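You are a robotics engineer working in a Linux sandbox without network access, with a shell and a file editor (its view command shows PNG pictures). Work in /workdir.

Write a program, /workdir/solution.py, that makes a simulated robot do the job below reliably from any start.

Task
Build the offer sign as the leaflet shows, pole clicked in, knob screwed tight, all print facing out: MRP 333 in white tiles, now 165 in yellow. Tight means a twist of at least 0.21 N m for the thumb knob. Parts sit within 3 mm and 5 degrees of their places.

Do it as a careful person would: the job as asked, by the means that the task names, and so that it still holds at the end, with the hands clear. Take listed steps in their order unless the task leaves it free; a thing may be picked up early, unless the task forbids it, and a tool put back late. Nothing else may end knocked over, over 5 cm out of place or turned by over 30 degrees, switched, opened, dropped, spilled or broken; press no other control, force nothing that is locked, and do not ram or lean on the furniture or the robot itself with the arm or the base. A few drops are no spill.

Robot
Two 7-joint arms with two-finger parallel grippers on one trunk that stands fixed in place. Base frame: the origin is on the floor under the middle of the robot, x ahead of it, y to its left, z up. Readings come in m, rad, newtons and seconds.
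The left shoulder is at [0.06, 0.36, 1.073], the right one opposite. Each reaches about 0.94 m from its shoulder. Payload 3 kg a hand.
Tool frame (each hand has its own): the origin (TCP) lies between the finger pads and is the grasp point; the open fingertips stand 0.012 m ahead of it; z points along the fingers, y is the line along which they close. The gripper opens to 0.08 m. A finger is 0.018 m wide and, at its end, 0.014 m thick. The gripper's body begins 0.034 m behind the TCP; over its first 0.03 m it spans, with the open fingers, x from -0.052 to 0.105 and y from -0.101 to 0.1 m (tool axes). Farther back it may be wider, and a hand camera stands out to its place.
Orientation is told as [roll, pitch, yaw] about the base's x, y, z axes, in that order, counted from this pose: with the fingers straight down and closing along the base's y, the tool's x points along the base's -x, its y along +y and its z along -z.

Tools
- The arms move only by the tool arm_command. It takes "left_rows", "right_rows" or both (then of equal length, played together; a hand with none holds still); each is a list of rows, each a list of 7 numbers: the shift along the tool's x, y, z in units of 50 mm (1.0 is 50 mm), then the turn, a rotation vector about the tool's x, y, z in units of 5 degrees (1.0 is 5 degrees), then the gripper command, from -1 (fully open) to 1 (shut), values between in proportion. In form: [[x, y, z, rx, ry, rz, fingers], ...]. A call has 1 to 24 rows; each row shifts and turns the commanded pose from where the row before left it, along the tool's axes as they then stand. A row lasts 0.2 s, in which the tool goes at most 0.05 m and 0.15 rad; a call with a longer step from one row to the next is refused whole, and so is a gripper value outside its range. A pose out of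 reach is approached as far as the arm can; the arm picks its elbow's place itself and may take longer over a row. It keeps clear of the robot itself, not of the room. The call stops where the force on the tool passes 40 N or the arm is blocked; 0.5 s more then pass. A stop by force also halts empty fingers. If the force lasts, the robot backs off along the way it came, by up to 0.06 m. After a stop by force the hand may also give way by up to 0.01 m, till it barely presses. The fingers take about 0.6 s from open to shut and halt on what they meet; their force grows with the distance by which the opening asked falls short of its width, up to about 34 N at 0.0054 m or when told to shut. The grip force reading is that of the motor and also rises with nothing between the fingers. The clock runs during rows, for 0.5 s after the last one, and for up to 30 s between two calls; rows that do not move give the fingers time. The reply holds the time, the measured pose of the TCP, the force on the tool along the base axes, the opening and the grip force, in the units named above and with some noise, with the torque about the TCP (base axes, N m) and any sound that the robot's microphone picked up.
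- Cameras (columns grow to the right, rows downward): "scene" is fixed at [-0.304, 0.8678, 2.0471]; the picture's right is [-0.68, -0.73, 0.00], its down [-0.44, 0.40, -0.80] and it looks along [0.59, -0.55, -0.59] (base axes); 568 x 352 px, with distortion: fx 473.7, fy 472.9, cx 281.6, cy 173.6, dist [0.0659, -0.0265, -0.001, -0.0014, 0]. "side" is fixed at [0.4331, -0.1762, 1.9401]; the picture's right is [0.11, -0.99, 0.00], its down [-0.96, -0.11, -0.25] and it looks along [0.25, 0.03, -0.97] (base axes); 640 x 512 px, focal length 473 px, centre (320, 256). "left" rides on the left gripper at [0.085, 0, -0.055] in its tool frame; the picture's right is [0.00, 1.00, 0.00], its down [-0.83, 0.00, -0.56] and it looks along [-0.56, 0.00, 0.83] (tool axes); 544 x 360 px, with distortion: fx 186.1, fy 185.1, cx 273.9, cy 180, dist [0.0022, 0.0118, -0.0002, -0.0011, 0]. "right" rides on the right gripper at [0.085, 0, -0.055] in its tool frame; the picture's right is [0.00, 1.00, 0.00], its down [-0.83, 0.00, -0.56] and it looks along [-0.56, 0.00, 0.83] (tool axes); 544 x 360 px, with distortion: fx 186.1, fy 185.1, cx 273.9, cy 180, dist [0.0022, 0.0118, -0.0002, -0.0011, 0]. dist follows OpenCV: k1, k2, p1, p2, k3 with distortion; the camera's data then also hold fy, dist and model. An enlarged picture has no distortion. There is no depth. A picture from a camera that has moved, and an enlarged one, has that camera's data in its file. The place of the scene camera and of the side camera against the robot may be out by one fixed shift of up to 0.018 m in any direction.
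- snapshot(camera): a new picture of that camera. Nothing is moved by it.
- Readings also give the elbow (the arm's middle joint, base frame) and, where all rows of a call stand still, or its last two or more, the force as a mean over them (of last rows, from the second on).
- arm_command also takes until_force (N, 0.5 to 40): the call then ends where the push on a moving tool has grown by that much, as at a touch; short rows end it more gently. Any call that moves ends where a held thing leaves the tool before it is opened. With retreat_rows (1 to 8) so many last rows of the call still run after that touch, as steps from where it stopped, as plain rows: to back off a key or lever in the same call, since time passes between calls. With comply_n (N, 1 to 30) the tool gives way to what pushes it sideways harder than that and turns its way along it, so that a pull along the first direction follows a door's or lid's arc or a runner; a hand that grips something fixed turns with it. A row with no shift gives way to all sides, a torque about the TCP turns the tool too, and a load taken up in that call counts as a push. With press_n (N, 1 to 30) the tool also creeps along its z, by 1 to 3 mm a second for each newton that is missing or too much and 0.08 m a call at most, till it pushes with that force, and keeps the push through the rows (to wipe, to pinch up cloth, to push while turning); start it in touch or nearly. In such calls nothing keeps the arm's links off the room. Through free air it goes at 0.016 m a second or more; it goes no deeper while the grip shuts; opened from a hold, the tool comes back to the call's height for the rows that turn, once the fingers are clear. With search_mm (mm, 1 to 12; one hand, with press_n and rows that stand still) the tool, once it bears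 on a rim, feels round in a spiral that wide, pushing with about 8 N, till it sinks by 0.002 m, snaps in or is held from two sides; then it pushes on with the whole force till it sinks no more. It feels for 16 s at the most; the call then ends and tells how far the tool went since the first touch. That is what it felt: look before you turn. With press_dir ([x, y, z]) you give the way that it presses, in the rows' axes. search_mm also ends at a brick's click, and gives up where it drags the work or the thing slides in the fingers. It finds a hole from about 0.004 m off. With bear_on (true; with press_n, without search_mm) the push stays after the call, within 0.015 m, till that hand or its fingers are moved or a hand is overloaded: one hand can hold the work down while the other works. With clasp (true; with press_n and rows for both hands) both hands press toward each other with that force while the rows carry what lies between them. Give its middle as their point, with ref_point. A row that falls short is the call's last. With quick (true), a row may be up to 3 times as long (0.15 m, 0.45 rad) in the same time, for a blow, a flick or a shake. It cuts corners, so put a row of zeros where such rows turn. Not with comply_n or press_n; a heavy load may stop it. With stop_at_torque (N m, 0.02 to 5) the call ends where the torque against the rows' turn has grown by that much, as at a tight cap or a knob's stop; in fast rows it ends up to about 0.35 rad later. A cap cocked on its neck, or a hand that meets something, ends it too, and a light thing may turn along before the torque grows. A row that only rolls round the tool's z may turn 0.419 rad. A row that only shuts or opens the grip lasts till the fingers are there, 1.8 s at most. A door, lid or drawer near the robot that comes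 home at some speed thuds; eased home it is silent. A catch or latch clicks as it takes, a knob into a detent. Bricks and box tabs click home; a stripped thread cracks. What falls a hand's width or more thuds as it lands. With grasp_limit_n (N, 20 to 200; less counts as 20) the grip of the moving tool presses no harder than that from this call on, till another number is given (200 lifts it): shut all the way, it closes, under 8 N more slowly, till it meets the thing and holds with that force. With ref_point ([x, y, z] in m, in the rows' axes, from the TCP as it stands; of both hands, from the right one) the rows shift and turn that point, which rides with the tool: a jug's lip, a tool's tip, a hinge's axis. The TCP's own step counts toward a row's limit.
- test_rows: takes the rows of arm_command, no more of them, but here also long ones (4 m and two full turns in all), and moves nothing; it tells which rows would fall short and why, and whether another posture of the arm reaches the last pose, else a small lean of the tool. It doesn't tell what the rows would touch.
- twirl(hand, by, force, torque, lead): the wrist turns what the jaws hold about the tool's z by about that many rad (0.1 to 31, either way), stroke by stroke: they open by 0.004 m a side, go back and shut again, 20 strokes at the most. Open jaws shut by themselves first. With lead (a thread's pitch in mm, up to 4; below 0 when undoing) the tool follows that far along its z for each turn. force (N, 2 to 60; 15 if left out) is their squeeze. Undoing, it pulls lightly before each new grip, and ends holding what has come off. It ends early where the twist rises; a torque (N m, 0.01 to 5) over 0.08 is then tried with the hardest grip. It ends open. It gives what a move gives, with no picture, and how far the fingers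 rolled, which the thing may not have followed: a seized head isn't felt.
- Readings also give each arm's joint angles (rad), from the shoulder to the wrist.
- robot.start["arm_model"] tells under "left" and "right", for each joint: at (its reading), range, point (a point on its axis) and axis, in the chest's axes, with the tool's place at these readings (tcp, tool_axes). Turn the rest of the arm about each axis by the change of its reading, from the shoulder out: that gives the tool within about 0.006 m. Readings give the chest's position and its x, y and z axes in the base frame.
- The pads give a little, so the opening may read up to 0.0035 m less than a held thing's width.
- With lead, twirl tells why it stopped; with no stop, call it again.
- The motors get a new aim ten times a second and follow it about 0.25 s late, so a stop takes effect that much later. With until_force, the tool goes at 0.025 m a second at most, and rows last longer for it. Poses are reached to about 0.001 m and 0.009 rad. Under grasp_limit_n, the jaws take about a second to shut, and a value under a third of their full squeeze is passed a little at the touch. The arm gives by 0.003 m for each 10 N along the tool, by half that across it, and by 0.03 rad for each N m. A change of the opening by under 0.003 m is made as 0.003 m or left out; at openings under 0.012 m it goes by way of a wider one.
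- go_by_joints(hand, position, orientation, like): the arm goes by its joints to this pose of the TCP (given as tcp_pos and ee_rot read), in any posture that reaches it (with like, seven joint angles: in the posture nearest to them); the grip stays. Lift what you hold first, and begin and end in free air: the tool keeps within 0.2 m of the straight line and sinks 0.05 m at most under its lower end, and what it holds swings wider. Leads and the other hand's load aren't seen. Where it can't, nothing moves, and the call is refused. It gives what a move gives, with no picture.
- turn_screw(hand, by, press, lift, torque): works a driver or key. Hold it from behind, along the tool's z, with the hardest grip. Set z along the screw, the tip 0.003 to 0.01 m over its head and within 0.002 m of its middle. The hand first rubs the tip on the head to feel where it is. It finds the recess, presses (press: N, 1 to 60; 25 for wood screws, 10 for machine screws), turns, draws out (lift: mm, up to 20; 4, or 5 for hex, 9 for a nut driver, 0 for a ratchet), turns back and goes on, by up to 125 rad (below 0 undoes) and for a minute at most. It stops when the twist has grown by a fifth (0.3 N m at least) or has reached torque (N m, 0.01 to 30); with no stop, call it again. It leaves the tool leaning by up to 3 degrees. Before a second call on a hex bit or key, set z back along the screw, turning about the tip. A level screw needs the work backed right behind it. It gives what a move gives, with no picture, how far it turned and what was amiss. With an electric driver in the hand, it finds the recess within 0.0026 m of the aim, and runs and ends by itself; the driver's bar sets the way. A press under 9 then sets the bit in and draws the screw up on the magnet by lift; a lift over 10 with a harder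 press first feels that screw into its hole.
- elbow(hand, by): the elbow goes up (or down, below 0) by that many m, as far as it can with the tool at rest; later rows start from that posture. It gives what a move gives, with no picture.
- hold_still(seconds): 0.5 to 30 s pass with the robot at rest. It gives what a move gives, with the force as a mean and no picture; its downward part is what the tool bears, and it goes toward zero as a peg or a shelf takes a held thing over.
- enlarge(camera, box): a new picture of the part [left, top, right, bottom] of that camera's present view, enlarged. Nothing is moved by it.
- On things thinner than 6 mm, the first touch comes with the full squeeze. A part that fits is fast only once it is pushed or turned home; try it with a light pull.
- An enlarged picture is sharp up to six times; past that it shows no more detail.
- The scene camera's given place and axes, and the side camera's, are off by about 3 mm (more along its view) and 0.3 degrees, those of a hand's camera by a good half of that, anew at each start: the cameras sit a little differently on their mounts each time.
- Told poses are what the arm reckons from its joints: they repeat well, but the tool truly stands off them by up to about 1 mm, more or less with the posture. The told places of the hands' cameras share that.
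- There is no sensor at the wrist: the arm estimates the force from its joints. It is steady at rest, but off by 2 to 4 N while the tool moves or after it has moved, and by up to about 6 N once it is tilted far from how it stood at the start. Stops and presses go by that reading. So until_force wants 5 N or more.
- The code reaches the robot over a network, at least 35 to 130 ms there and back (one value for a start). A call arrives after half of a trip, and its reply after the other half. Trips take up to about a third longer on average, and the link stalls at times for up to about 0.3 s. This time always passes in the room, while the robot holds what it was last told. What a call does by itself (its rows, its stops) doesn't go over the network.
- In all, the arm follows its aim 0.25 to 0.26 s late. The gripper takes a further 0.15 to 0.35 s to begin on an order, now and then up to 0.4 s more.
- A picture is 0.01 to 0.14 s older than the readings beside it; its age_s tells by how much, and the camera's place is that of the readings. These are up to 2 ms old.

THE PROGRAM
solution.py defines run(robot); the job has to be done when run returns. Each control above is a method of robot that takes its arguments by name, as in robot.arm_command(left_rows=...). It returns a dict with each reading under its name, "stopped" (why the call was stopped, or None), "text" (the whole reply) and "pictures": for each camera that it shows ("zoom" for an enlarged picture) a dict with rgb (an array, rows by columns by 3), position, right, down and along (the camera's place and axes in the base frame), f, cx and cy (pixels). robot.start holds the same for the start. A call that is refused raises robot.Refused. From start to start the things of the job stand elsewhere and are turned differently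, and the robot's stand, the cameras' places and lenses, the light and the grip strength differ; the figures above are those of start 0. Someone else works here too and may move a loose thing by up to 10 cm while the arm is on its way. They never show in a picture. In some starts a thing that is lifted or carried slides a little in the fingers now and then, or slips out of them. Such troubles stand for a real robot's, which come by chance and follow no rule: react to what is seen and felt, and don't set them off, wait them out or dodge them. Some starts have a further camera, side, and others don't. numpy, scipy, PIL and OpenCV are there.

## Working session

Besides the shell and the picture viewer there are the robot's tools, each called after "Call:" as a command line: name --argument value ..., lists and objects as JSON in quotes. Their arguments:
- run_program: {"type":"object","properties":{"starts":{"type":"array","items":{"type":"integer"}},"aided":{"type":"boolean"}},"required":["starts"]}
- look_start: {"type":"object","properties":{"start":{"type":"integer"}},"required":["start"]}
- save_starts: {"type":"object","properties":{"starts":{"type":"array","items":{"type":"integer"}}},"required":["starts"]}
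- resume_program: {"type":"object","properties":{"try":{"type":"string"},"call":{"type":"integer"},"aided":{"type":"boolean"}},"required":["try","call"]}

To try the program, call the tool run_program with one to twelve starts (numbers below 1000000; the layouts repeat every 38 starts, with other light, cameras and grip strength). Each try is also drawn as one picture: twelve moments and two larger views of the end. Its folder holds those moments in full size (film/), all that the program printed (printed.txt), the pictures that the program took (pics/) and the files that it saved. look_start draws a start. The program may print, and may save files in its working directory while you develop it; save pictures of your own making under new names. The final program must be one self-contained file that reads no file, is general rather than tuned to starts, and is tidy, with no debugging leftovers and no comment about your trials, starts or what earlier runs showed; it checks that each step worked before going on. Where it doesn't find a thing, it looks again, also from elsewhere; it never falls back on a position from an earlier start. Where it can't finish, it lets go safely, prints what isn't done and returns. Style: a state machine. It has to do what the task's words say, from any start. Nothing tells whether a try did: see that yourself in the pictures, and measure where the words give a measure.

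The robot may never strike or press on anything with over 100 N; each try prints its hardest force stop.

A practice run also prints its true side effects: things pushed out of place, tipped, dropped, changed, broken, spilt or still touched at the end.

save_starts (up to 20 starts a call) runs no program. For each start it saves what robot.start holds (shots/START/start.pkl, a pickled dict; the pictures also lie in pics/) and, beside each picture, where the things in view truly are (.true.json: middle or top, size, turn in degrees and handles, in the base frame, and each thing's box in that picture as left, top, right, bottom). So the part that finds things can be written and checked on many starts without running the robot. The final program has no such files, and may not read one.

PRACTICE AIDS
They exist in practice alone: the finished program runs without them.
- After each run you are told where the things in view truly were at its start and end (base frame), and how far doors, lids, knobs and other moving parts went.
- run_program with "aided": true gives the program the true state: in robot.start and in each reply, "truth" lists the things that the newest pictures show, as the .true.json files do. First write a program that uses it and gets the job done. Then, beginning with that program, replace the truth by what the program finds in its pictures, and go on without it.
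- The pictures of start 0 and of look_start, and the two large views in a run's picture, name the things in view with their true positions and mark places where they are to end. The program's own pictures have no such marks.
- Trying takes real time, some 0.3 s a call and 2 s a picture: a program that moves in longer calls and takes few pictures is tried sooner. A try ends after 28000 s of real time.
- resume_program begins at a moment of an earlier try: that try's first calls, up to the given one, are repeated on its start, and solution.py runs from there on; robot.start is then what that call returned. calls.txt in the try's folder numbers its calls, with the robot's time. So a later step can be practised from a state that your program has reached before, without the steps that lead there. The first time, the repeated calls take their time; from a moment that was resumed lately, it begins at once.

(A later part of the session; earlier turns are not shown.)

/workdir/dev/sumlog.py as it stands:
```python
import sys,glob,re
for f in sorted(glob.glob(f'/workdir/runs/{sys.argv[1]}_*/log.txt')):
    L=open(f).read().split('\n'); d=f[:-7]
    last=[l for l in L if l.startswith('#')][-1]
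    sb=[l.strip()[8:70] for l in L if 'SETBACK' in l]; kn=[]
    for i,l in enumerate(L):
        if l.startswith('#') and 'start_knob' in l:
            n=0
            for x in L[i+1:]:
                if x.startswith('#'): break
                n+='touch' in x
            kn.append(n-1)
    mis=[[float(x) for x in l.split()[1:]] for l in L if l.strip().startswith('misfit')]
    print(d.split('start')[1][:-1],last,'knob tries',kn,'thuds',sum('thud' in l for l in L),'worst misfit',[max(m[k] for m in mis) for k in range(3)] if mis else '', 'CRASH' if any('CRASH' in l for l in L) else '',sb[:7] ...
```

```bash
cd /workdir && cat src/50_arm.py src/60_world.py
```

```text
# ---------------------------------------------------------------------------
# The arms: reach, motion, grip and the hands' cameras.
# ---------------------------------------------------------------------------

class Setback(Exception):
    """A step did not go as it should."""


class NoWay(Setback):
    """An arm cannot get to where it is wanted."""


class Bump(Setback):
    """An arm has met something where its way should have been free."""


DOWN = np.diag([-1.0, 1.0, -1.0, 1.0])
FULL_OPENING, RELEASE = 0.08, 9 * MM
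STIFFNESS, WARY_TOUCH = 2000.0, 18
SIGHT = 20 * DEG
WRIST_LENGTH, WRIST_OFFSET, UPPER_ARM, FOREARM, ELBOW_CRANK = 0.207, 0.088, 0.3266, 0.3928, 0.215
TWIST_MIDDLE, TWIST_RANGE = 45 * DEG, 155 * DEG


def camera_pose(picture):
    pose = shift(*picture["position"])
    pose[:3, :3] = Rotation.from_matrix(np.c_[picture["right"], picture["down"], picture["along"]]).as_matrix()
    return pose


def swing_of(pose):
    """Rotation vector that swings the fingers from straight down to where they point."""
    return unit(np.cross(-EZ, pose[:3, 2])) * math.acos(min(1.0, max(-1.0, -pose[2, 2])))


class Arm:
    def __init__(self, robot, side):
        start = robot.start
        self.robot, self.side = robot, side
        self.handedness = 1 if side == "left" else -1
        self.shoulder = np.array(start["chest position"]) + np.array(start["arm_model"][side]["point"][0])
        self.heard_snap, self.wary, self.grip, self.failures = False, False, None, []
        self.read(start)
        self.aim, self.opening, self.easy_posture = self.pose, FULL_OPENING, self.joints
        picture = start["pictures"][side]
        self.told_mount = self.mount = invert(self.pose) @ camera_pose(picture)
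        self.focal, self.centre = picture["f"], np.array([picture["cx"], picture["cy"]])
        self.picture_size = np.array(picture["rgb"].shape[1::-1])
        self.white = (1.0, 1.0, 1.0)
        self.rest = shift(0.38, self.handedness * 0.5, 1.16) @ DOWN

    def read(self, reply):
        side = self.side
        self.pose = shift(*reply[side + "_tcp_pos"]) @ DOWN
        self.pose[:3, :3] = Rotation.from_euler("xyz", reply[side + "_ee_rot"]).as_matrix() @ DOWN[:3, :3]
        self.gap, self.force = reply[side + "_finger_gap"], np.array(reply[side + "_wrist_force"])
        self.joints = list(reply[side + "_joint angles"])
        self.heard_snap |= any(line.startswith("heard") and ("snap" in line or "click" in line)
                               for line in reply.get("text", "").splitlines())
        return reply

    def call(self, control, **arguments):
        try:
            return getattr(self.robot, control)(**arguments)
        except self.robot.Refused as refusal:
            raise Setback(f"{control} was refused: {refusal}") from None

    # Reach.  The first four also take stacks of poses.

    def wrist(self, pose):
        """The wrist's two joints: the one on the tool's axis, and the one that the forearm holds."""
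        axis = pose[..., :3, 2]
        roll = pose[..., :3, 3] - WRIST_LENGTH * axis
        out = roll - self.shoulder
        return roll, roll - WRIST_OFFSET * unit(out - axis * np.sum(out * axis, axis=-1, keepdims=True))

    def spare_reach(self, pose):
        return UPPER_ARM + FOREARM - np.linalg.norm(self.wrist(pose)[1] - self.shoulder, axis=-1)

    def bearing(self, pose):
        out = pose[..., :3, 3] - WRIST_LENGTH * pose[..., :3, 2] - self.shoulder
        return np.arctan2(out[..., 1], out[..., 0])

    def twist(self, pose):
        """How far the last joint stands from the middle of its range."""
        yaw = np.arctan2(-pose[..., 1, 0] - pose[..., 0, 1], pose[..., 1, 1] - pose[..., 0, 0])
        return wrapped(yaw - self.bearing(pose) + self.handedness * TWIST_MIDDLE)

    def reaches(self, pose, spare=0.012):
        return self.spare_reach(pose) > spare and abs(self.twist(pose)) < TWIST_RANGE

    def within_reach(self, pose, spare=0.02):
        """The pose, drawn level toward the shoulder as far as need be."""
        inward = unit((self.shoulder - pose[:3, 3]) * (1, 1, 0))
        for _ in range(6):
            pose = nudged(pose, inward * max(spare - self.spare_reach(pose), 0))
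        return pose

    def forearm(self, pose):
        """Centres of balls that cover the wrist and the forearm, which bulges to the left."""
        roll, bend = self.wrist(pose)
        for _ in range(2):
            span = min(float(np.linalg.norm(bend - self.shoulder)), UPPER_ARM + FOREARM - 1e-4)
            out = unit(bend - self.shoulder)
            along = (UPPER_ARM ** 2 - FOREARM ** 2 + span ** 2) / (2 * span)
            elbow = self.shoulder + out * along + unit(EZ - out * out[2]) * math.sqrt(max(UPPER_ARM ** 2 - along ** 2, 0))
            ahead = unit(bend - elbow)
            ahead = unit(ahead - ELBOW_CRANK * unit(EZ - ahead * ahead[2]))
            left = unit(np.cross(ahead, pose[:3, 2]))
            left *= math.copysign(1, left @ np.cross(EZ, ahead))
            bend = roll - WRIST_OFFSET * np.cross(pose[:3, 2], left)
        balls = np.array([(0, 0), (0, 0.07), (0.09, 0.06), (0.16, 0.04), (0.23, 0), (0.3, 0)])
        return np.vstack([roll, bend + balls @ (-ahead, left)])

    # Motion

    def turning(self, start, end):
        """A bound on the angle that the tool turns through on its way."""
        yaws = [self.twist(pose) + self.bearing(pose) for pose in (start, end)]
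        swing = float(np.linalg.norm(swing_of(end) - swing_of(start)))
        return swing + abs(yaws[1] - yaws[0]) + 0.3 * abs(self.bearing(end) - self.bearing(start))

    def length(self, start, end):
        """A bound on how far a point of the hand goes on its way."""
        return distance(start, end) + 0.13 * self.turning(start, end)

    def path(self, start, end, shares):
        """Poses on the straight way; the tool turns the way round that its last joint allows."""
        swings, twists = (swing_of(start), swing_of(end)), (self.twist(start), self.twist(end))
        poses = []
        for share in shares:
            pose = shift(*start[:3, 3] + (end[:3, 3] - start[:3, 3]) * share)
            pose = pose @ turn(swings[0] + (swings[1] - swings[0]) * share)
            twist = twists[0] + (twists[1] - twists[0]) * share
            poses.append(pose @ turn(EZ, twist - self.twist(pose @ DOWN)) @ DOWN)
        return poses

    def follow(self, poses, touch=None, **options):
        """Runs through the poses, one in each row, or up to a touch of so many newtons.  Gives the last reply."""
        grip = 1 - 2 * self.opening / FULL_OPENING
        if touch:
            options["until_force"] = touch
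        for first in range(0, len(poses), 24):
            batch = poses[first:first + 24]
            steps = [invert(start) @ end for start, end in zip([self.aim, *batch], batch)]
            rows = [[*step[:3, 3] / 0.05, *rotation_between(np.eye(4), step) / (5 * DEG), grip] for step in steps]
            reply = self.read(self.call("arm_command", **{self.side + "_rows": np.array(rows).tolist()}, **options))
            self.aim = batch[-1]
            halted = reply["stopped"] or not near(self.pose, self.aim, 8 * MM, 1.3 * DEG)
            if halted or not near(self.pose, self.aim, 2 * MM, DEG):
                self.aim = self.pose
            if halted:
                break
        return reply

    def move(self, goal, stride, touch):
        """Goes by a straight line, easing in and out."""
        rows = max(distance(self.aim, goal) / stride, self.turning(self.aim, goal) / 0.125)
        speeds = np.ones(math.ceil(rows + 1e-9))
        if rows > 1.5 and stride > 0.01:
            speeds = np.r_[0.5, np.ones(math.ceil(rows - 1)), 0.5]
        return self.follow(self.path(self.aim, goal, np.cumsum(speeds) / speeds.sum()), touch)

    def go(self, *goals, stride=0.04, touch=None):
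        """A move through free air, from goal to goal; it has to arrive.  After a bump it is slow and ends at a touch."""
        for goal in goals:
            slack = 1 if goal is goals[-1] else 2.5
            for _ in range(3):
                stopped = self.move(goal, stride, touch or WARY_TOUCH * self.wary)["stopped"]
                if stopped:
                    bumped = "left the tool" not in stopped
                    self.wary |= bumped
                    raise (Bump if bumped else Setback)(f"the {self.side} arm was stopped: {stopped}")
                if near(self.pose, goal, slack * 4 * MM, slack * 2.5 * DEG):
                    break
            else:
                raise NoWay(f"the {self.side} arm fell short")

    def contorted(self):
        return max(abs(angle) for angle in self.joints[:6:2]) > 1.9

    def unwind(self):
        """From near its rest, goes there by its joints and takes up its usual posture, if it can."""
        with suppress(Setback):
            self.read(self.call("go_by_joints", hand=self.side, position=self.rest[:3, 3].tolist(),
                                orientation=[0.0, 0.0, 0.0], like=self.easy_posture))
        self.aim = self.pose

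    def creep(self, move, touch=None, stride=0.004):
        """Shifts the tool slowly.  Gives whether it was stopped."""
        rows = math.ceil(np.linalg.norm(move) / stride + 1e-9)
        poses = [nudged(self.aim, np.array(move) * (row + 1) / rows) for row in range(rows)]
        return bool(self.follow(poses, touch)["stopped"])

    def settle(self, goal, point=(0, 0, 0), within=0.35 * MM):
        """Trims the pose until the point, given in tool axes, is where the goal puts it."""
        for _ in range(5):
            rotation = rotation_between(self.pose, goal)
            askew = np.linalg.norm(rotation) > 0.6 * DEG
            if not askew and np.linalg.norm(carry(goal, point) - carry(self.pose, point)) < within:
                break
            rotation = rotation * askew
            miss = carry(goal, point) - carry(nudged(self.pose, rotation=rotation), point)
            self.go(nudged(self.aim, miss, rotation), stride=0.008)

    def press(self, force, **options):
        """Presses straight down with so many newtons and keeps the push."""
        self.follow([self.aim] * 10, press_n=force, press_dir=(self.pose[:3, :3].T @ -EZ).tolist(), **options)

    def ease(self):
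        """Takes back the push that the tool bears down with."""
        for _ in range(3):
            if self.force[2] < 5:
                break
            self.follow([raised(self.aim, self.force[2] / STIFFNESS)])
        self.aim = self.pose

    def rise(self, height=0.028):
        self.go(self.within_reach(raised(self.aim, height), 0.003), stride=0.012)

    def set_opening(self, opening):
        if opening != self.opening:
            self.opening = opening
            self.follow([self.aim])

    def open_a_little(self):
        self.set_opening(min(self.gap + RELEASE, FULL_OPENING))

    def empty(self):
        return self.gap < 1.5 * MM

    def holds(self):
        """Whether the fingers stand as far apart as their grip wants."""
        return abs(self.gap - self.grip.width) < min(2.5 * MM, self.grip.width / 2)

    def twirl(self, angle, squeeze, torque):
        """Screws in what is between the fingers and ends open.  Gives whether the torque was reached."""
        reply = self.read(self.call("twirl", hand=self.side, by=angle, force=squeeze, torque=torque, lead=THREAD_PITCH))
        self.aim, self.opening = self.pose, self.gap
        return "rose to the torque" in (reply["stopped"] or "")

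    # Camera

    def camera(self, pose=None):
        return (self.pose if pose is None else pose) @ self.mount

    def picture(self, left, top, right, bottom):
        """An enlarged View of a part of the camera's picture."""
        box = [int(round(value)) for value in (left, top, right, bottom)]
        picture = self.call("enlarge", camera=self.side, box=box)["pictures"]["zoom"]
        self.pose = camera_pose(picture) @ invert(self.told_mount)
        blockers = [(finger_shape(round(self.gap / MM)), self.pose)]
        return View(picture["rgb"], self.camera(), picture["f"], (picture["cx"], picture["cy"]), blockers, self.white)

    def viewpoint(self, target, span, slant, yaw):
        """The pose from which the camera, slanted from the upright, has the target so far ahead."""
        pose = turn(EZ, yaw) @ turn(EY, SIGHT - slant) @ DOWN
        return nudged(pose, target - carry(pose, self.mount[:3, 3] + span * np.array([-math.sin(SIGHT), 0, math.cos(SIGHT)])))

    def faces(self, points):
        """Whether most of the points lie within the camera's picture."""
        local = carry(invert(self.camera()), points)
        return np.mean((self.focal * abs(local[:, :2]) < local[:, 2:] * self.picture_size / 2).all(axis=1)) > 0.7

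    def look_at(self, points, margin=6 * MM, most=6.0):
        """The closest View that shows the points."""
        local = carry(invert(self.camera()), points)
        depth = np.maximum(local[:, 2:], 0.02)
        pixels, margin = self.centre + self.focal * local[:, :2] / depth, self.focal * margin / depth
        low = np.clip((pixels - margin).min(axis=0), 0, self.picture_size)
        high = np.clip((pixels + margin).max(axis=0), 0, self.picture_size)
        half = self.picture_size / 2 * max(((high - low) / self.picture_size).max(), 1 / most)
        middle = np.clip((low + high) / 2, half, self.picture_size - half)
        return self.picture(*(middle - half), *(middle + half))

    def calibrate(self):
        """Finds how the camera truly sits on the hand, and its white, from the look of the fingers."""
        marks = finger_marks(self.gap)
        views = [self.look_at(carry(self.pose, half), 9 * MM) for half in np.split(marks.points, 2)]
        for view in views:
            view.blockers = []
        camera = views[0].camera
        match = fit(marks, self.pose, views, freedoms(camera, (3, 3, 5), (0.3, 0.3, 0.3)), pivot=camera[:3, 3], tries=20)
        if match.score < 0.6:
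            return False
        self.mount = invert(match.pose) @ camera
        backs = [[(8.8 * MM, side * (self.gap / 2 + 12 * MM), z * MM) for z in range(-3, 7)] for side in (-1, 1)]
        white = np.median([view.sample(view.rgb, view.project(carry(match.pose, back))[0])
                           for view, back in zip(views, backs)], axis=(0, 1))
        self.white = np.maximum(white, 40) / 190
        return True


# ---------------------------------------------------------------------------
# The world as it is believed to be, and free ways through it.
# ---------------------------------------------------------------------------

SAFE_GAP, LOAD_GAP, ARM_GAP, FOREARM_RADIUS = 14 * MM, 20 * MM, 45 * MM, 0.06
MOST_LEGS = 400


class Thing:
    """Something that stands on its own, sits in a seat of another thing, or is held by an arm."""

    def __init__(self, name, shape):
        self.name, self.shape = name, shape
        self.base = self.seat = self.offset = self.digit = None
        self.sure = self.fast = self.fallen = False
< truncated lines 311-334 >
...self):
        return carry(self.pose, self.shape.corners)

    @property
    def middle(self):
        return carry(self.pose, self.shape.middle)

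    @property
    def lift(self):
        """How far it has to be drawn straight up to come free."""
        return (self.seat.entry if self.seat else SLOT_DEPTH * MM if self.shape in CARDS else 8 * MM) + 5 * MM

    def edges_near(self, point, reach):
        """A few points of those edges that are within reach of the point."""
        points = carry(self.pose, self.shape.points)
        return points[thinned(np.flatnonzero(np.linalg.norm(points - point, axis=1) < reach), 30)]

    def doubtful(self, pose):
        """Whether it has seemed to lie there again and again, and could never be picked up."""
        return sum(np.linalg.norm(carry(pose, self.shape.middle) - each) < 0.015 for each in self.sightings) >= 3

    def attach(self, base, offset, seat=None):
        self.base, self.offset, self.seat = base, offset, seat
        self.sure, self.fast = True, False

    def lose(self):
        """Keeps the pose only as a hint of where to look."""
        self.attach(None, self.pose)
        self.sure, self.fallen = False, True


class Seat:
    """A place on a base for a part of one shape, whose tip enters it so many mm above its end."""

    def __init__(self, base, shape, offset, entry, tip=(0, 0, 0)):
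        self.base, self.shape, self.entry, self.tip = base, shape, entry * MM, np.array(tip) * MM
        self.offsets = [offset @ spin for spin in spins_of(shape)]

    @property
    def mouth(self):
        return carry(self.base.pose, carry(self.offsets[0], self.tip) + self.entry * EZ)

    def goal(self, offset):
        """Where the part is to end; a tilt of the base counts only for the place of the mouth."""
        return righted(self.base.pose, self.mouth) @ offset

    def nearest(self, offset):
        return min(self.offsets, key=lambda each: angle_between(each, offset))

    def misfit(self, offset):
        """How far a part with this offset stands beside its seat, above it, and tilted or turned in it."""
        error = invert(self.nearest(offset)) @ offset
        move = carry(error, self.shape.middle) - self.shape.middle
        angle = tilt_of(error) if self.shape is KNOB else angle_between(np.eye(4), error)
        return math.hypot(*move[:2]), move[2], angle


class World:
    def __init__(self, arms):
        self.arms = arms
        self.station, self.rack = Thing("station", STATION), Thing("tile rack", RACK)
        self.holder, self.foot = Thing("parts holder", HOLDER), Thing("foot", FOOT)
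        self.pole, self.frame, self.knob = Thing("pole", POLE), Thing("frame", FRAME), Thing("knob", KNOB)
        self.plate, self.disc = Thing("name plate", PLATE), Thing("disc", DISC)
        self.tiles = [Thing("white tile", WHITE_TILE) for _ in RACK_WHITE]
        self.tiles += [Thing("yellow tile", YELLOW_TILE) for _ in RACK_YELLOW]
        self.things = [self.station, self.rack, self.holder, self.foot, self.pole, self.frame, self.knob,
                       self.plate, self.disc, *self.tiles]
        stored = [(tile, self.rack, place) for tile, place in zip(self.tiles, RACK_WHITE + RACK_YELLOW)]
        stored += [(self.plate, self.holder, HOLDER_PLATE), (self.disc, self.holder, HOLDER_DISC),
                   (self.pole, self.holder, HOLDER_POLE)]
        for part, base, place in stored:
            part.attach(base, at(place), Seat(base, part.shape, at(place), SOCKET_DEPTH if part is self.pole else SLOT_DEPTH))

    def bare_place(self, shape, pose):
        """A place on the table, as a seat."""
        return Seat(self.station, shape, invert(self.station.pose) @ pose, 0.0)

    def clear_for(self, part, pose, *but):
        """Whether a part at this pose would stand clear of the other things."""
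        return clearance([(part.shape, pose)], self.bodies(part, *but), 5 * MM) == 5 * MM

    def set_in(self, part, seat, offset):
        if seat.base is self.station:
            part.attach(None, seat.goal(offset))
            part.fallen = True
        else:
            part.attach(seat.base, seat.offsets[0] if part is self.pole else offset, seat)

    def true_up(self):
        """Takes each part to sit true in its seat.  The foot follows what was last seen of the frame on it."""
        if self.frame.root is self.foot:
            place = carry(self.frame.pose, np.array(KNOB_ON_FRAME) * MM)
            self.foot.pose = standing((*place[:2], self.foot.pose[2, 3]), heading_of(self.frame.pose))
        for thing in self.things:
            if thing.seat:
                thing.offset = thing.seat.nearest(thing.offset)

    @contextmanager
    def supposing(self):
        """Undoes, on leaving, all that was changed in the world."""
        saved = [dict(vars(thing)) for thing in self.things]
        try:
            yield
        finally:
            for thing, state in zip(self.things, saved):
                vars(thing).update(state)

    def occupant(self, seat):
        return next((thing for thing in self.things if thing.seat is seat), None)

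    def load_of(self, arm):
        return next((thing for thing in self.things if thing.base is arm), None)

    def other(self, arm):
        return next(other for other in self.arms if other is not arm)

    def family(self, root):
        return [thing for thing in self.things if thing.root is root]

    def whole(self, root):
        """The shape of a thing together with all that sits in it."""
        shape = Shape()
        for thing in self.family(root):
            pose, link = np.eye(4), thing
            while link is not root:
                pose, link = link.offset @ pose, link.base
            shape.add(thing.shape, pose)
        return shape

    def bodies(self, *but):
        return [thing.body for thing in self.things if thing.known and thing not in but]

    def table_spots(self, rights, backs):
        """Points of the table top, given in m to the right of and behind the middle of the station."""
        return carry(self.station.pose, [(right, back, 0.0) for right, back in product(rights, backs)])

    def arm_bodies(self, arm, pose, opening, *but):
        load = self.load_of(arm)
        bodies = [(finger_shape(round(opening / MM)), pose), (HAND, pose)]
        return bodies + ([(load.shape, pose @ load.offset)] if load and load not in but else [])

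    def lowest(self, arm, pose):
        return min(carry(place, shape.corners)[:, 2].min() for shape, place in self.arm_bodies(arm, pose, arm.gap))

    def room(self, arm, pose, opening, *but, most=SAFE_GAP):
        """The least clearance of the arm and its load at a pose, as far as it is under most."""
        obstacles = self.bodies(self.load_of(arm), *but)
        forearm = arm.forearm(pose)
        least = min([shape.nearest(place, forearm, most + FOREARM_RADIUS) - FOREARM_RADIUS
                     for shape, place in obstacles], default=most)
        return clearance(self.arm_bodies(arm, pose, opening, *but), obstacles, least)

    def leeway(self, arm, pose, opening, most=SAFE_GAP):
        """Like room, but the other arm counts too, and has to be given a wider berth."""
        other = self.other(arm)
        hands = self.arm_bodies(arm, pose, opening), self.arm_bodies(other, other.pose, other.gap)
        forearms = arm.forearm(pose), other.forearm(other.pose)
        apart = min(ARM_GAP, np.linalg.norm(forearms[0][:, None] - forearms[1], axis=2).min() - 2 * FOREARM_RADIUS)
        for hand, forearm in zip(hands, forearms[::-1]):
            for shape, place in hand:
                apart = shape.nearest(place, forearm, apart + FOREARM_RADIUS) - FOREARM_RADIUS
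        return min(self.room(arm, pose, opening, most=most), clearance(*hands, apart) + most - ARM_GAP)

    def risk(self, points):
        """How bad it would be if a part fell from each of these points.

        From higher up it scatters wider, and it is lost beyond the table's edge, out of reach, or under the sign."""
        _, back, height = np.moveaxis(carry(invert(self.station.pose), points), -1, 0)
        losses = [(1.0, back - TABLE_FRONT * MM), (0.7, 0.22 - back)]
        if self.frame.root is self.foot:
            losses.append((0.4, np.linalg.norm((points - self.foot.middle)[..., :2], axis=-1) - 0.05))
        return height + sum(odds * (1 - np.tanh(margin / (0.015 + 0.6 * height))) / 2 for odds, margin in losses)

    def route(self, arm, goal):
        """The poses by which the arm gets to the goal without touching anything."""
        way = self.load_of(arm) and Passage(self, arm, goal, LOAD_GAP).careful_way()
        passage = Passage(self, arm, goal, SAFE_GAP)
        return way or passage.plain_way() or passage.explored_way()


class Passage:
    """The ways from an arm's pose to a goal that keep a gap to all things, or less of it near their ends."""

    def __init__(self, world, arm, goal, gap):
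        self.world, self.arm, self.start, self.goal, self.gap = world, arm, arm.aim, goal, gap
        self.opening, self.known = max(arm.opening, arm.gap), {}
        self.ends = [(pose, world.leeway(arm, pose, self.opening, gap)) for pose in (arm.aim, goal)]
        self.least_spare = min(0.006, arm.spare_reach(arm.aim), arm.spare_reach(goal)) - MM

    def free(self, pose):
        need = min(self.gap, *(room + 0.2 * distance(pose, end) for end, room in self.ends)) - 2 * MM
        return self.arm.spare_reach(pose) > self.least_spare and self.world.leeway(self.arm, pose, self.opening, self.gap) >= need

    def blocked(self, first, second):
        """A share of the straight way between two poses at which it is not free; 0 if there is none."""
        key = first.tobytes() + second.tobytes()
            count = math.ceil(self.arm.length(first, second) / 0.016 + 1e-9)
            shares = [step / count for step in sorted(range(1, count + 1), key=lambda step: -(step & -step))]
            self.known[key] = next((share for share in shares if not self.free(*self.arm.path(first, second, [share]))), 0)

    def detours(self):
        """The stopping places of some usual ways, the plainest first."""
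        arm, ends = self.arm, (self.start, self.goal)
        yield []
        top = max(end[2, 3] for end in ends)
        for back, rise in product((0.0, 0.07, 0.15), (0.0, 0.04, 0.08, 0.13, 0.19)):
            vias = [arm.within_reach(nudged(end, (-back, 0, top + rise - end[2, 3]))) for end in ends]
            yield [via for via, end in zip(vias, ends) if distance(via, end) > 4 * MM]
            if rise and arm.length(*vias) > 0.15:
                halfway = arm.path(*vias, [0.5])[0]
                yield [vias[0], arm.within_reach(nudged(halfway, (-0.12, 0, 0.03))), vias[1]]

    def plain_way(self):
        for vias in self.detours():
            legs = list(zip([self.start, *vias], [*vias, self.goal]))
            if not any(self.blocked(*leg) for leg in (legs[0], *legs[:0:-1])):
                return [*vias, self.goal]
        return None

    def random_stops(self, count):
        """Free poses round the straight way, between its two ends, and at what share of the way each is turned."""
        arm, chance = self.arm, np.random.default_rng(0)
        shares = np.clip(chance.uniform(-0.25, 1.25, count), 0, 1)
        low, high = sorted((self.start[2, 3], self.goal[2, 3]))
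        moves = chance.normal(0, (0.025, 0.008, 0), (count, 3)) * chance.integers(3, size=(count, 1))
        heights = chance.uniform(low - 0.02, high + 0.08, count)
        stops = [(arm.within_reach(nudged(pose, move + (height - pose[2, 3]) * EZ), 0.008), share)
                 for pose, move, height, share in zip(arm.path(self.start, self.goal, shares), moves, heights, shares)]
        return map(np.array, zip((self.start, 0), *(stop for stop in stops if self.free(stop[0])), (self.goal, 1)))

    def careful_way(self):
        """The way on which a fall of the load would do the least harm, or None.

        Legs are checked only along the cheapest way.  One that is blocked takes those that pass close by with it."""
        load, (poses, shares) = self.world.load_of(self.arm), self.random_stops(300)
        middles = (poses @ load.offset @ shift(*load.shape.middle))[:, :3, 3]
        places = np.c_[middles, 0.1 * self.arm.turning(self.start, self.goal) * shares]
        legs = places - places[:, None]
        lengths = np.linalg.norm(legs, axis=2) + 1e-6
        risks = [self.world.risk(middles[:, None] + legs[..., :3] * share) for share in (0.1, 0.37, 0.63, 0.9)]
        costs = (np.maximum(lengths, 3 * abs(legs[..., 3])) + 0.04) * np.mean(risks, axis=0)
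        for _ in range(MOST_LEGS):
            way = cheapest_path(costs)
            leg = next((leg for leg in zip(way, way[1:]) if self.blocked(*poses[list(leg)])), None)
            if not leg:
                return list(poses[way[1:]])
            block = places[leg[0]] + legs[leg] * self.blocked(*poses[list(leg)])
            along = np.clip(np.einsum("ik,ijk->ij", block - places, legs) / lengths ** 2, 0, 1)
            misses = np.linalg.norm((places - block)[:, None] + legs * along[..., None], axis=2)
            costs[misses < min(0.012, 0.3 * np.linalg.norm(places[[0, -1]] - block, axis=1).min())] = costs[leg] = np.inf
        return None

    def explored_way(self):
        """Grows random branches from both ends until two of them meet, and then leaves out what it can."""
        arm, chance, trees = self.arm, np.random.default_rng(0), ([[self.start]], [[self.goal]])
        for side in (0, 1) * 250:
            branch, other = (tree[chance.integers(len(tree))] for tree in (trees[side], trees[1 - side]))
            step = chance.uniform(0.02, 0.12)
            pose = arm.path(branch[-1], other[-1], [chance.uniform(-step, 4 * step) * chance.integers(2)])[0]
            pose = arm.within_reach(nudged(pose, chance.normal((-0.2, 0, 0.3), 0.6) * step), 0.008)
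            if not self.blocked(branch[-1], pose):
                trees[side].append(branch + [pose])
                other = min(trees[1 - side], key=lambda each: arm.length(each[-1], pose))
                if not self.blocked(pose, other[-1]):
                    way = (branch + [pose] + other[::-1])[::1 - 2 * side]
                    for via in way[1:-1]:
                        index = next(index for index, each in enumerate(way) if each is via)
                        if not self.blocked(way[index - 1], way[index + 1]):
                            del way[index]
                    return way[1:]
        raise NoWay(f"the {arm.side} arm has no free way")


def cheapest_path(costs):
    """The cheapest path from the first to the last row of a table of costs; empty if there is none."""
    before, path = dijkstra(costs, indices=0, return_predecessors=True)[1], [len(costs) - 1]
    while path[0] > 0:
        path.insert(0, before[path[0]])
    return [] if path[0] else path
```

```bash
cd /workdir && cat src/65_grips.py src/67_plans.py
```

```text
# ---------------------------------------------------------------------------
# Grips: the usual ones, and makeshifts for parts that have fallen.
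# ---------------------------------------------------------------------------

MAKESHIFT = 2.5
KNOB_GRASP, KNOB_LOOSE = 21.0, 6.0
ALL_ROUND = range(-180, 180, 15)

# pose: the tool in the part's axes.  short: how far above the end of a slot the part has to be let go.
# feel: how far past the pose the fingertips feel for what the part lies on.
Grip = namedtuple("Grip", "pose width opening cost short feel")


def grip(point, spin, lean, width, opening, cost=0.0, back=0.0, roll=0.0, short=0.0, feel=0.0):
    """With no spin or roll the fingers close along the part's x, and the camera and the lean are to its front."""
    pose = at(point) @ turn(EY, roll * DEG) @ turn(EZ, spin * DEG) @ turn(EX, lean * DEG)
    pose = pose @ turn(EZ, math.pi / 2) @ DOWN @ at((0, 0, -back))
    return Grip(pose, width * MM, opening * MM, cost, short * MM, feel * MM)


def tip_depth(lean):
    """How many mm the fingertips reach below the TCP when the fingers lean by so many degrees."""
    sine, cosine = abs(math.sin(lean * DEG)), math.cos(lean * DEG)
    return max(5.5 * sine + 12 * cosine, 8.9 * sine + 9.3 * cosine)


def edge_grips(width, height, opening):
    """A tile in a row is held by the upper ends of its sides, so that the fingers clear its neighbours."""
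    return [grip((0, 2.5 - 12 * math.sin(lean * DEG), height - 8 + tip_depth(lean)), 0, lean, width - 1, opening,
                 (abs(lean - 28) - lean) / 100, short=9) for lean in (28, 21, 35, 42, 49)]


def face_grips(point, cost=0.0, back=0.0, leans=range(-45, 46, 9), short=0.0):
    """A card is pinched by its faces, with the TCP drawn back from the point along the fingers."""
    return [grip(point, spin, way * lean, 3.5, 16, cost, back, short=short)
            for spin, way in ((90, 1), (270, -1)) for lean in leans]


def knob_grips():
    """Round its head: from above, from the side of the boss, or with the very tips of the fingers."""
    above = [((0, 0, KNOB_GRASP), lean, 0, 0.0) for lean in (0, 10, 20, 27, 34, 40)]
    aside = [((0, 0, 17), lean, 2.5, 0.2) for lean in (40, 50)]
    below = [((0, 0, 11), lean, 2.5, 0.2) for lean in (130, 140)]
    tips = [((0, 0, 17), lean, 8, 0.8) for lean in (30, 35, 40, 45, 52, 59)]
    return [grip(point, 0, side * lean, 27.2, 46, cost, back)
            for point, lean, back, cost in above + aside + below + tips for side in {1, -1}]


def tip_grips(x, z, roll, width, thickness=3.8, cost=0.0):
    """A part that lies flat is taken across its width with the fingertips."""
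    grips, hover = [], 0.6 + thickness / 3.8
    for face, tilt, (spin, way) in product((1, -1), (0, 20, -20, 31, -31, 38, -38, 46, -46), ((0, 1), (180, -1))):
        point = (x, face * (thickness / 2 - hover - tip_depth(tilt)), z)
        grips.append(grip(point, spin, way * face * (90 - tilt), width - 1, min(width + 9, 79.5), MAKESHIFT + cost,
                          roll=roll, short=9 * (thickness < 5), feel=hover + 1.4))
    return grips


def card_makeshifts(width, height):
    """Across a card that lies flat, and by the faces at any corner or side of one that stands or leans."""
    grips = []
    for span, length, roll in ((width, height, 0), (height, width, 90)):
        for inset, cost in ((length / 2, 0.0), (11, 0.1), (1.5, 0.5)) if span < 72 else ():
            for along in {length / 2 - inset, inset - length / 2}:
                grips += tip_grips(*((along, height / 2) if roll else (0, height / 2 + along)), roll, span, cost=cost)
    for x, z in set(product((-1, 0, 1), repeat=2)) - {(0, 0)}:
        leans = [lean for lean in ALL_ROUND if abs(wrapped(lean * DEG - math.atan2(x, z))) < 62 * DEG]
        grips += face_grips((x * (width / 2 - 3), 0, height / 2 + z * (height / 2 - 3)), MAKESHIFT, leans=leans, short=9)
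    return grips


GRIPS = {
    FOOT: [grip((0, 0, 40), spin, lean, 25.5, 50) for spin in (0, 90, 270) for lean in range(-30, 31, 10)],
    POLE: [grip((0, 0, 158), 0, lean, 16, 40) for lean in range(-40, 41, 10)],
    FRAME: [grip((0, 0, 110), 180, lean, 23.7, 46) for lean in (-17, -9, 0, 10, 20)]
           + [grip((0, 0, 110), 0, lean, 23.7, 46, 0.6) for lean in (17, 9, 0, -10, -20)]
           + [grip((0, -6.8, 112), spin, lean, 37.3, 56, 0.8) for spin in (90, 270) for lean in range(-27, 28, 9)],
    KNOB: knob_grips(),
    YELLOW_TILE: edge_grips(40, 61, 42.7) + face_grips((0, 0, 58), 0.5),
    WHITE_TILE: edge_grips(30, 43, 38) + face_grips((0, 0, 42), 0.5),
    PLATE: [each for x in (0, 12, -12, 25, -25, -38) for each in face_grips((x, 0, 42), abs(x) / 100)],
    DISC: face_grips((0, 0, 55), back=16),
}
MAKESHIFTS = {
    POLE: [each for z, cost in ((125, 0.0), (158, 0.1), (85, 0.1), (50, 0.3)) for each in tip_grips(0, z, 0, 17, 16, cost)],
    FRAME: [grip(point, spin, lean, width, width + 18, MAKESHIFT + cost) for spin in (0, 180) for lean in ALL_ROUND
            for point, width, cost in (((0, 0, 110), 23.7, 0.0), ((0, 3, 85), 23.7, 0.0), ((-105.5, -63, 26), 2.9, 1.0),
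                                       ((-105.5, -4, 40), 2.9, 1.0), ((105.5, -4, 40), 2.9, 1.0))],
    KNOB: [grip((0, 0, 17), 0, lean, 27.2, 42, MAKESHIFT, back) for lean in ALL_ROUND for back in (1, 8)],
    YELLOW_TILE: card_makeshifts(40, 61),
    WHITE_TILE: card_makeshifts(30, 43),
    PLATE: card_makeshifts(110, 45),
    DISC: [each for roll in (0, 22, -22, 44, -44) for each in tip_grips(0, 55, roll, 72, cost=abs(roll) / 100)]
          + face_grips((0, 0, 55), MAKESHIFT, 27, range(-135, 136, 15), 9) + face_grips((0, 0, 4), MAKESHIFT, 0, range(120, 241, 15)),
}


# ---------------------------------------------------------------------------
# Plans: which arm moves a part with which grip, and where it stops on the way.
# ---------------------------------------------------------------------------

MOST_LEAN, MOST_CHECKS = 61 * DEG, 2500

# offset: the part's end pose in the axes of the seat's base.  With no seat the part is just laid on the table.
Move = namedtuple("Move", "cost arm part grip seat offset")


def strain(arm, poses, rise, least_spare=10 * MM, most_cant=0.12):
    """How hard it is for the arm to stand at each pose and to rise from it; infinite where it cannot."""
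    lean, cant, twist = np.arccos(np.clip(-poses[..., 2, 2], -1, 1)), abs(poses[..., 2, 1]), abs(arm.twist(poses))
    spare = np.minimum(arm.spare_reach(poses), arm.spare_reach(shift(z=rise) @ poses))
    cost = 12 * np.maximum(0.04 - spare, 0) + np.maximum(twist - TWIST_RANGE + 0.3, 0) + 0.02 * twist + 0.3 * lean + cant
    for failed in arm.failures:
        there = np.linalg.norm(poses[..., :3, 3] - failed[:3, 3], axis=-1) < 0.02
        cost = cost + 0.6 * (there & (np.sum(poses[..., :3, :3] * failed[:3, :3], axis=(-1, -2)) > 1 + 2 * math.cos(8 * DEG)))
    return np.where((lean < MOST_LEAN) & (cant < most_cant) & (spare > least_spare) & (twist < TWIST_RANGE), cost, np.inf)


def clear_of_table(world, poses):
    """A quick test for many poses: whether the hand stays above the table or in front of it."""
    local = invert(world.station.pose) @ poses
    back, height = (local[..., axis, :3] @ HAND.corners.T + local[..., axis, 3:] for axis in (1, 2))
    return ((height > 0) | (back < TABLE_FRONT * MM)).all(axis=-1)


def roomy(world, arm, pose, opening, *but):
    """Whether the hand has room at this pose, and on its way there from above."""
    return all(world.room(arm, drawn_back(pose, length), opening, *but) > 0.4 * MM for length in (0, 0.012, 0.025))


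class Relay:
    """The ways to bring a part into one of the goals, at once or from stop to stop.

    Its tables hold the cost of taking the part and of putting it down, by place, arm, grip and spin.
    Place 0 is where the part is.  Whether the hand has room is checked only along the cheapest way."""

    def __init__(self, world, part, stops, goals, grips):
        self.world, self.part, self.seats = world, part, [None, *stops, *goals]
        self.ends = np.array([seat in goals for seat in self.seats])
        holder = part.base if part.base in world.arms else None
        self.grips = [holder.grip._replace(pose=invert(part.offset), cost=0.0), *grips] if holder else grips
        self.spins = np.array(spins_of(part.shape))
        self.places = np.array([part.pose, *(seat.goal(seat.offsets[0]) for seat in self.seats[1:])])
        self.tools = self.places[:, None, None] @ self.spins @ np.array([each.pose for each in self.grips])[:, None]
        put = np.stack([strain(arm, self.tools, goals[0].entry + 0.012) for arm in world.arms], axis=1)
        take = put.copy()
        take[0] = [strain(arm, self.tools[0], part.lift, 4 * MM, 0.6) for arm in world.arms]
        take += 1 + np.array([each.cost for each in self.grips])[:, None]
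        put[0] = take[self.ends] = np.inf
        for place, tools in enumerate(self.tools):
            sunk = ~clear_of_table(world, tools)
            take[place][:, sunk] = put[place][:, sunk] = np.inf
        self.tables, self.checked = {"take": take, "put": put}, set()
        if holder:
            in_hand = (0, world.arms.index(holder), 0, 0)
            take[0], take[in_hand] = np.inf, 0.0
            self.checked.add(("take", in_hand))

    def cheapest(self):
        """The cost of the cheapest way, and its entries in the tables."""
        take, put = self.tables["take"], self.tables["put"]
        takes, puts = take.min(axis=3), put.min(axis=3)
        ahead, before = np.where(self.ends, 0.0, np.inf), None
        while not np.array_equal(ahead, before):
            onward = puts + ahead[:, None, None]
            totals = takes + onward.min(axis=0)
            ahead, before = np.minimum(ahead, totals.min(axis=(1, 2))), ahead
        place, entries = 0, []
        while 0 < ahead[place] < np.inf:
            hand = np.unravel_index(totals[place].argmin(), totals[place].shape)
            entries.append(("take", (place, *hand, take[place][hand].argmin())))
            place = onward[(slice(None), *hand)].argmin()
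            entries.append(("put", (place, *hand, put[place][hand].argmin())))
        return ahead[0], entries

    def has_room(self, kind, index):
        place, arm, number, spin = index
        each = self.grips[number]
        short = 0.0 if kind == "take" else min(each.short, self.seats[place].entry) if self.seats[place].entry else 2 * MM
        tool = drawn_back(raised(self.tools[place, number, spin], short), each.feel / 2 * (place == 0))
        with self.world.supposing():
            self.part.attach(None, raised(self.places[place], short))
            return roomy(self.world, self.world.arms[arm], tool, each.opening if kind == "take" else each.width + RELEASE)

    def first_move(self):
        for _ in range(MOST_CHECKS):
            cost, entries = self.cheapest()
            if not entries:
                break
            unchecked = [entry for entry in (entries[0], *entries[:0:-1]) if entry not in self.checked]
            if not unchecked:
                (_, arm, number, taken), (place, _, _, put) = entries[0][1], entries[1][1]
                each, seat = self.grips[number], self.seats[place]
                return Move(cost, self.world.arms[arm], self.part, each._replace(pose=self.spins[taken] @ each.pose),
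                            seat, seat.offsets[0] @ self.spins[put] @ invert(self.spins[taken]))
            kind, index = unchecked[0]
            self.checked.add((kind, index))
            if not self.has_room(kind, index):
                self.tables[kind][index] = np.inf
        return None


def store_stops(world, part):
    """The free places in the holders in which a part can wait to be taken anew."""
    shape, stands = part.shape, [((0, 0, 0), 0)]
    base, places = {WHITE_TILE: (world.rack, RACK_WHITE + RACK_YELLOW), YELLOW_TILE: (world.rack, RACK_YELLOW),
                    PLATE: (world.holder, [HOLDER_PLATE]), DISC: (world.holder, [HOLDER_DISC, HOLDER_PLATE]),
                    POLE: (world.holder, [HOLDER_POLE])}.get(shape, (None, []))
    if shape is PLATE:
        stands += [((55, 0, 22.5), 90), ((-55, 0, 22.5), -90)]
    seats = [Seat(base, shape, at(place) @ turn(EZ, spin) @ turn(EY, roll * DEG) @ invert(at(tip)),
                  SOCKET_DEPTH if shape is POLE else SLOT_DEPTH, tip)
             for place, (tip, roll), spin in product(places, stands, (0, math.pi) if shape in CARDS else (0,))]
    return [seat for seat in seats if world.clear_for(part, seat.goal(seat.offsets[0]), base)]


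def free_spots(world, part):
    """The freest spots of the table: one for each arm, and one for both."""
    others = world.bodies(part, world.station)
    spots = world.table_spots(np.arange(-0.3, 0.9, 0.04), (-0.055, -0.015, 0.025))
    gaps = np.array([clearance([(KNOB, shift(*spot))], others, part.shape.size + 0.05) for spot in spots])
    spans = [np.linalg.norm(spots - arm.shoulder, axis=1) for arm in world.arms]
    return spots[list({np.argmax(gaps - 0.25 * span) for span in (*spans, np.maximum(*spans) * 2)})]


def off_the_edge(world, shape, pose):
    """The pose, moved back as far as need be for the shape to lie well within the table's edge."""
    front = carry(invert(world.station.pose) @ pose, shape.corners)[:, 1].min()
    return nudged(pose, world.station.pose[:3, 1] * max(TABLE_FRONT * MM + 0.015 - front, 0))


def table_stops(world, part):
    """Ways to lay a part down on the table."""
    poses = [off_the_edge(world, part.shape, shift(*spot) @ rest)
             for spot in free_spots(world, part) for rest in ways_to_rest(part.shape, part.shape is KNOB)]
    return [world.bare_place(part.shape, pose) for pose in poses if world.clear_for(part, raised(pose, 6 * MM))]


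def next_move(world, parts, seat, makeshift=True):
    """The move that brings one of the parts into the seat, or to a stop on the way there, or None."""
    usual = GRIPS[seat.shape]
    stages = [(usual, []), (usual, [table_stops if seat.shape is KNOB else store_stops])]
    if makeshift:
        stages.append((usual + MAKESHIFTS[seat.shape], [store_stops, table_stops]))
    for grips, kinds in stages:
        moves = [Relay(world, part, [stop for kind in kinds for stop in kind(world, part)], [seat], grips).first_move()
                 for part in parts]
        if any(moves):
            return min(filter(None, moves), key=lambda move: move.cost)
    return None


def clearing_move(world, parts, seat):
    """A move that sets the frame, the disc or the plate aside, if it keeps the hands from the parts; or None."""
    loose = [thing for thing in (world.frame, world.disc, world.plate) if thing not in parts and thing.root is not world.foot]
    for group in [*combinations(loose, 1), *combinations(loose, 2)]:
        with world.supposing():
            for thing in group:
                thing.attach(None, None)
            in_the_way = next_move(world, parts, seat)
        for thing in group if in_the_way else ():
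            stops = table_stops(world, thing)
            move = stops and Relay(world, thing, [], stops, GRIPS[thing.shape] + MAKESHIFTS[thing.shape]).first_move()
            if move:
                return move
    return None


def rough_grips(part, chance):
    """Random tool poses whose pads have all of the part between them in one of its directions, give or take a turn.

    Also gives the openings that they need, and how poor their hold is."""
    shape = part.shape
    low, high = shape.corners.min(axis=0), shape.corners.max(axis=0)
    body = chance.uniform(low, high, (600, 3))
    body = np.vstack([body[shape.depth(np.eye(4), body) < 0], shape.points[thinned(np.arange(len(shape.points)), 300)]])
    angles = np.c_[chance.choice(ALL_ROUND, 4000) + chance.normal(0, 3, 4000), chance.uniform(-1, 1, (4000, 2)) * (32, 52)]
    tools = np.tile(DOWN, (4000, 1, 1))
    tools[:, :3, :3] = Rotation.from_euler("ZXY", angles, degrees=True).as_matrix() @ DOWN[:3, :3]
    axes = part.pose[:3, :3].T @ tools[:, :3, :3]
    points = chance.choice(shape.points, 4000) - (axes @ chance.uniform((-5, 0, -2), (5, 0, 8), (4000, 3))[..., None])[..., 0] * MM
    local = (body - points[:, None]) @ axes
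    between = (abs(local[..., 0]) < 7.5 * MM) & (abs(local[..., 2] - 2 * MM) < 7.5 * MM)
    nearest = abs(axes[..., 1]).argmax(axis=1)
    (first, last), (start, end) = ((values.min(axis=1, where=between, initial=1), values.max(axis=1, where=between, initial=-1))
                                   for values in (local[..., 1], body.T[nearest]))
    tools[:, :3, 3] = carry(part.pose, points + axes[..., 1] * (first + last)[:, None] / 2)
    skews, openings = np.arccos(abs(axes[..., 1]).max(axis=1)), last - first + chance.uniform(4, 12, 4000) * MM
    good = (skews < 35 * DEG) & (end - start > 0.85 * (high - low)[nearest]) & (openings < FULL_OPENING)
    return tools[good], openings[good], skews[good] + len(body) / 100 / between[good].sum(axis=1)


def fishing_move(world, part, chance):
    """A move that gets hold of a part anyhow, so that it can be laid down in the open; or None."""
    tools, openings, costs = (np.concatenate(column) for column in zip(*(rough_grips(part, chance) for _ in range(12))))
    fingers = finger_shape(0).points[finger_shape(0).points[:, 2] > -0.03]
    fingers = fingers[thinned(np.arange(len(fingers)), 120)]
    points = (fingers + np.sign(fingers * EY) * openings[:, None, None] / 2) @ np.swapaxes(tools[:, :3, :3], 1, 2)
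    points += tools[:, None, :3, 3]
    gaps = np.min([shape.depth(place, points).min(axis=1) for shape, place in world.bodies()
                   if shape.nearest(place, [part.middle], 0.2) < part.shape.size + 0.06], axis=0)
    costs += np.where((gaps > 0) & clear_of_table(world, tools), np.maximum(1 - gaps / (3 * MM), 0), np.inf)
    costs = costs + [strain(arm, tools, part.lift, 4 * MM, 0.6) for arm in world.arms]
    for side, number in zip(*np.unravel_index(np.argsort(costs, axis=None)[:MOST_CHECKS], costs.shape)):
        arm, tool, opening = world.arms[side], tools[number], openings[number]
        if costs[side, number] < np.inf and roomy(world, arm, tool, opening) and all(
                world.room(arm, tool, gap, part) > 0 for gap in np.arange(opening - 0.012, 0, -0.012)):
            each = Grip(invert(part.pose) @ tool, opening - 4 * MM, opening, MAKESHIFT, 0.0, 2 * MM)
            return Move(costs[side, number], arm, part, each, None, None)
    return None


def laying_stand(world, arm):
    """The arm's pose with its load just above a free spot of the table, and as flat as may be."""
    part, stands = world.load_of(arm), []
    for spot, yaw, lean in product(free_spots(world, part), ALL_ROUND, range(-45, 46, 15)):
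        pose = turn(EZ, yaw * DEG) @ turn(EY, lean * DEG) @ DOWN @ part.offset
        heights = carry(pose, part.shape.corners)[:, 2]
        pose = nudged(pose, spot + 0.022 * EZ - np.append(carry(pose, part.shape.middle)[:2], heights.min()))
        pose = off_the_edge(world, part.shape, pose) @ invert(part.offset)
        stands.append((strain(arm, pose, 0.02) + 12 * np.ptp(heights) + arm.length(arm.pose, pose), pose))
    for cost, pose in sorted(stands, key=lambda stand: stand[0]):
        if cost < math.inf and world.room(arm, raised(pose, -0.012), min(arm.gap + RELEASE, FULL_OPENING)) > 3 * MM:
            return pose
    raise NoWay(f"there is no room to lay the {part.name} down")


def twirl_stand(arms, knob):
    """The arm that best turns a knob whose seat is at this pose, and its upright pose for that."""
    pose = shift(*knob[:3, 3]) @ at((0, 0, KNOB_LOOSE + KNOB_GRASP)) @ DOWN
    arm = max(arms, key=lambda arm: arm.spare_reach(pose))
    return arm, nudged(pose, rotation=-arm.twist(pose) * EZ)


def pressing_stand(world, card):
    """An arm, and its pose with the shut fingertips on the top of a card."""
    top, stands = carry(card.pose, (0, 0, card.shape.corners[:, 2].max())), []
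    for arm, each in product(world.arms, GRIPS[card.shape]):
        pose = card.pose @ each.pose
        tips = carry(pose, finger_shape(0).corners)
        pose = nudged(pose, top - tips[tips[:, 2] < tips[:, 2].min() + 0.3 * MM].mean(axis=0))
        stands.append((strain(arm, pose, 0.02, 4 * MM) + distance(arm.pose, pose) + angle_between(arm.pose, pose), arm, pose))
    for cost, arm, pose in sorted(stands, key=lambda stand: stand[0]):
        if cost < math.inf and roomy(world, arm, pose, 0.0, card):
            return arm, pose
    raise NoWay(f"no hand can press the {card.name} home")


def foot_pulls(world):
    """The free level shifts of the foot after which a hand can turn the knob, the best first."""
    foot, pulls = world.foot, []
    others = world.bodies(world.station, *world.family(foot))
    for pull in product(np.arange(0, -0.13, -0.008), (0, 0.02, -0.02), [0.0]):
        way = [(FOOT, nudged(foot.pose, np.array(pull) * share)) for share in (0.25, 0.5, 0.75, 1)]
        end, length = way[-1][1], float(np.linalg.norm(pull))
        overhang = max(TABLE_FRONT * MM - carry(invert(world.station.pose) @ end, FOOT.corners)[:, 1].min(), 0)
        if not length or overhang < 0.02 and clearance(way, others, 0.01) > 0.007:
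            knob = end @ at(POLE_IN_FOOT) @ at(FRAME_ON_POLE) @ at(KNOB_ON_FRAME)
            bother = 13 * length + 0.2 * bool(length) + 4 * abs(pull[1]) + 30 * overhang
            pulls.append((float(strain(*twirl_stand(world.arms, knob), 0.006)) + bother, pull))
    return [np.array(pull) for cost, pull in sorted(pulls) if cost < math.inf]
```

```bash
cd /workdir && python3 dev/sumlog.py 039 2>&1 | cut -c1-220 | head -80; ls runs/039_start174 | head -20; wc -l runs/039_start174/log.txt runs/039_start161/log.txt
```

```text
161 #1277 3324s/3530s finish  knob tries [] thuds 0 worst misfit   ['the right arm was stopped: stopped in row 5 (right hand): the ', 'no hand can bring the pole to its place', 'no hand can bring the pole to its place', 
167 #607 1018s/1252s finish  knob tries [-1] thuds 0 worst misfit [2.7, 0.5, 1.7]  ['the pole did not go in height 37.8', 'the left arm was stopped: stopped in row 8 (left hand): the he', 'the right arm fell short', 'the
174 #575 775s/889s finish  knob tries [] thuds 0 worst misfit [1.1, -0.5, 1.1]  ['the right arm was stopped: stopped in row 3 (right hand): the ']  Not done: frame on the pole; knob screwed tight; y
178 #467 810s/1038s finish  knob tries [-1] thuds 0 worst misfit [2.8, 0.9, 1.2]  []  The sign is built.
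179 #447 770s/1009s finish  knob tries [-1] thuds 0 worst misfit [2.0, 1.1, 2.0]  []  The sign is built.
181 #539 905s/1133s finish  knob tries [0] thuds 0 worst misfit [2.2, 1.1, 1.4]  []  The sign is built.
182 #486 823s/1053s finish  knob tries [-1] thuds 0 worst misfit [1.7, 0.5, 1.4]  []  The sign is built.
184 #596 1014s/1253s finish  knob tries [0] thuds 0 worst misfit [1.5, 0.6, 1.0]  ['the foot is not where it was']  The sign is built.
186 #557 1063s/1282s finish  knob tries [-1] thuds 0 worst misfit [1.7, 1.2, 2.4]  []  The sign is built.
187 #539 905s/1143s finish  knob tries [-1] thuds 0 worst misfit [2.0, 0.6, 1.8]  ['the white tile did not go in height 14.6', 'the white tile did not go in height 14.4']  The sign is built.
188 #433 762s/979s finish  knob tries [-1] thuds 0 worst misfit [1.5, 0.6, 1.7]  []  The sign is built.
189 #441 850s/1185s finish  knob tries [-1] thuds 0 worst misfit [1.1, 0.7, 1.0]  ['the yellow tile did not go in height 16.7', 'the yellow tile did not go in height 15.9', 'the yellow tile did not go in height 16.1', 't
calls.txt
film
film.png
find01.pkl
find02.pkl
log.txt
o001_find_tile_rack.jpg
o002_find_parts_holder.jpg
o003_find_foot.jpg
o004_find_frame.jpg
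o005_find_tile_rack.jpg
o006_find_tile_rack.jpg
o007_find_parts_holder.jpg
o008_find_parts_holder.jpg
o009_find_foot.jpg
o010_find_foot.jpg
o011_find_frame.jpg
o012_find_frame.jpg
o013_find_knob.jpg
o014_find_knob.jpg
  322 runs/039_start174/log.txt
  394 runs/039_start161/log.txt
  716 total
```

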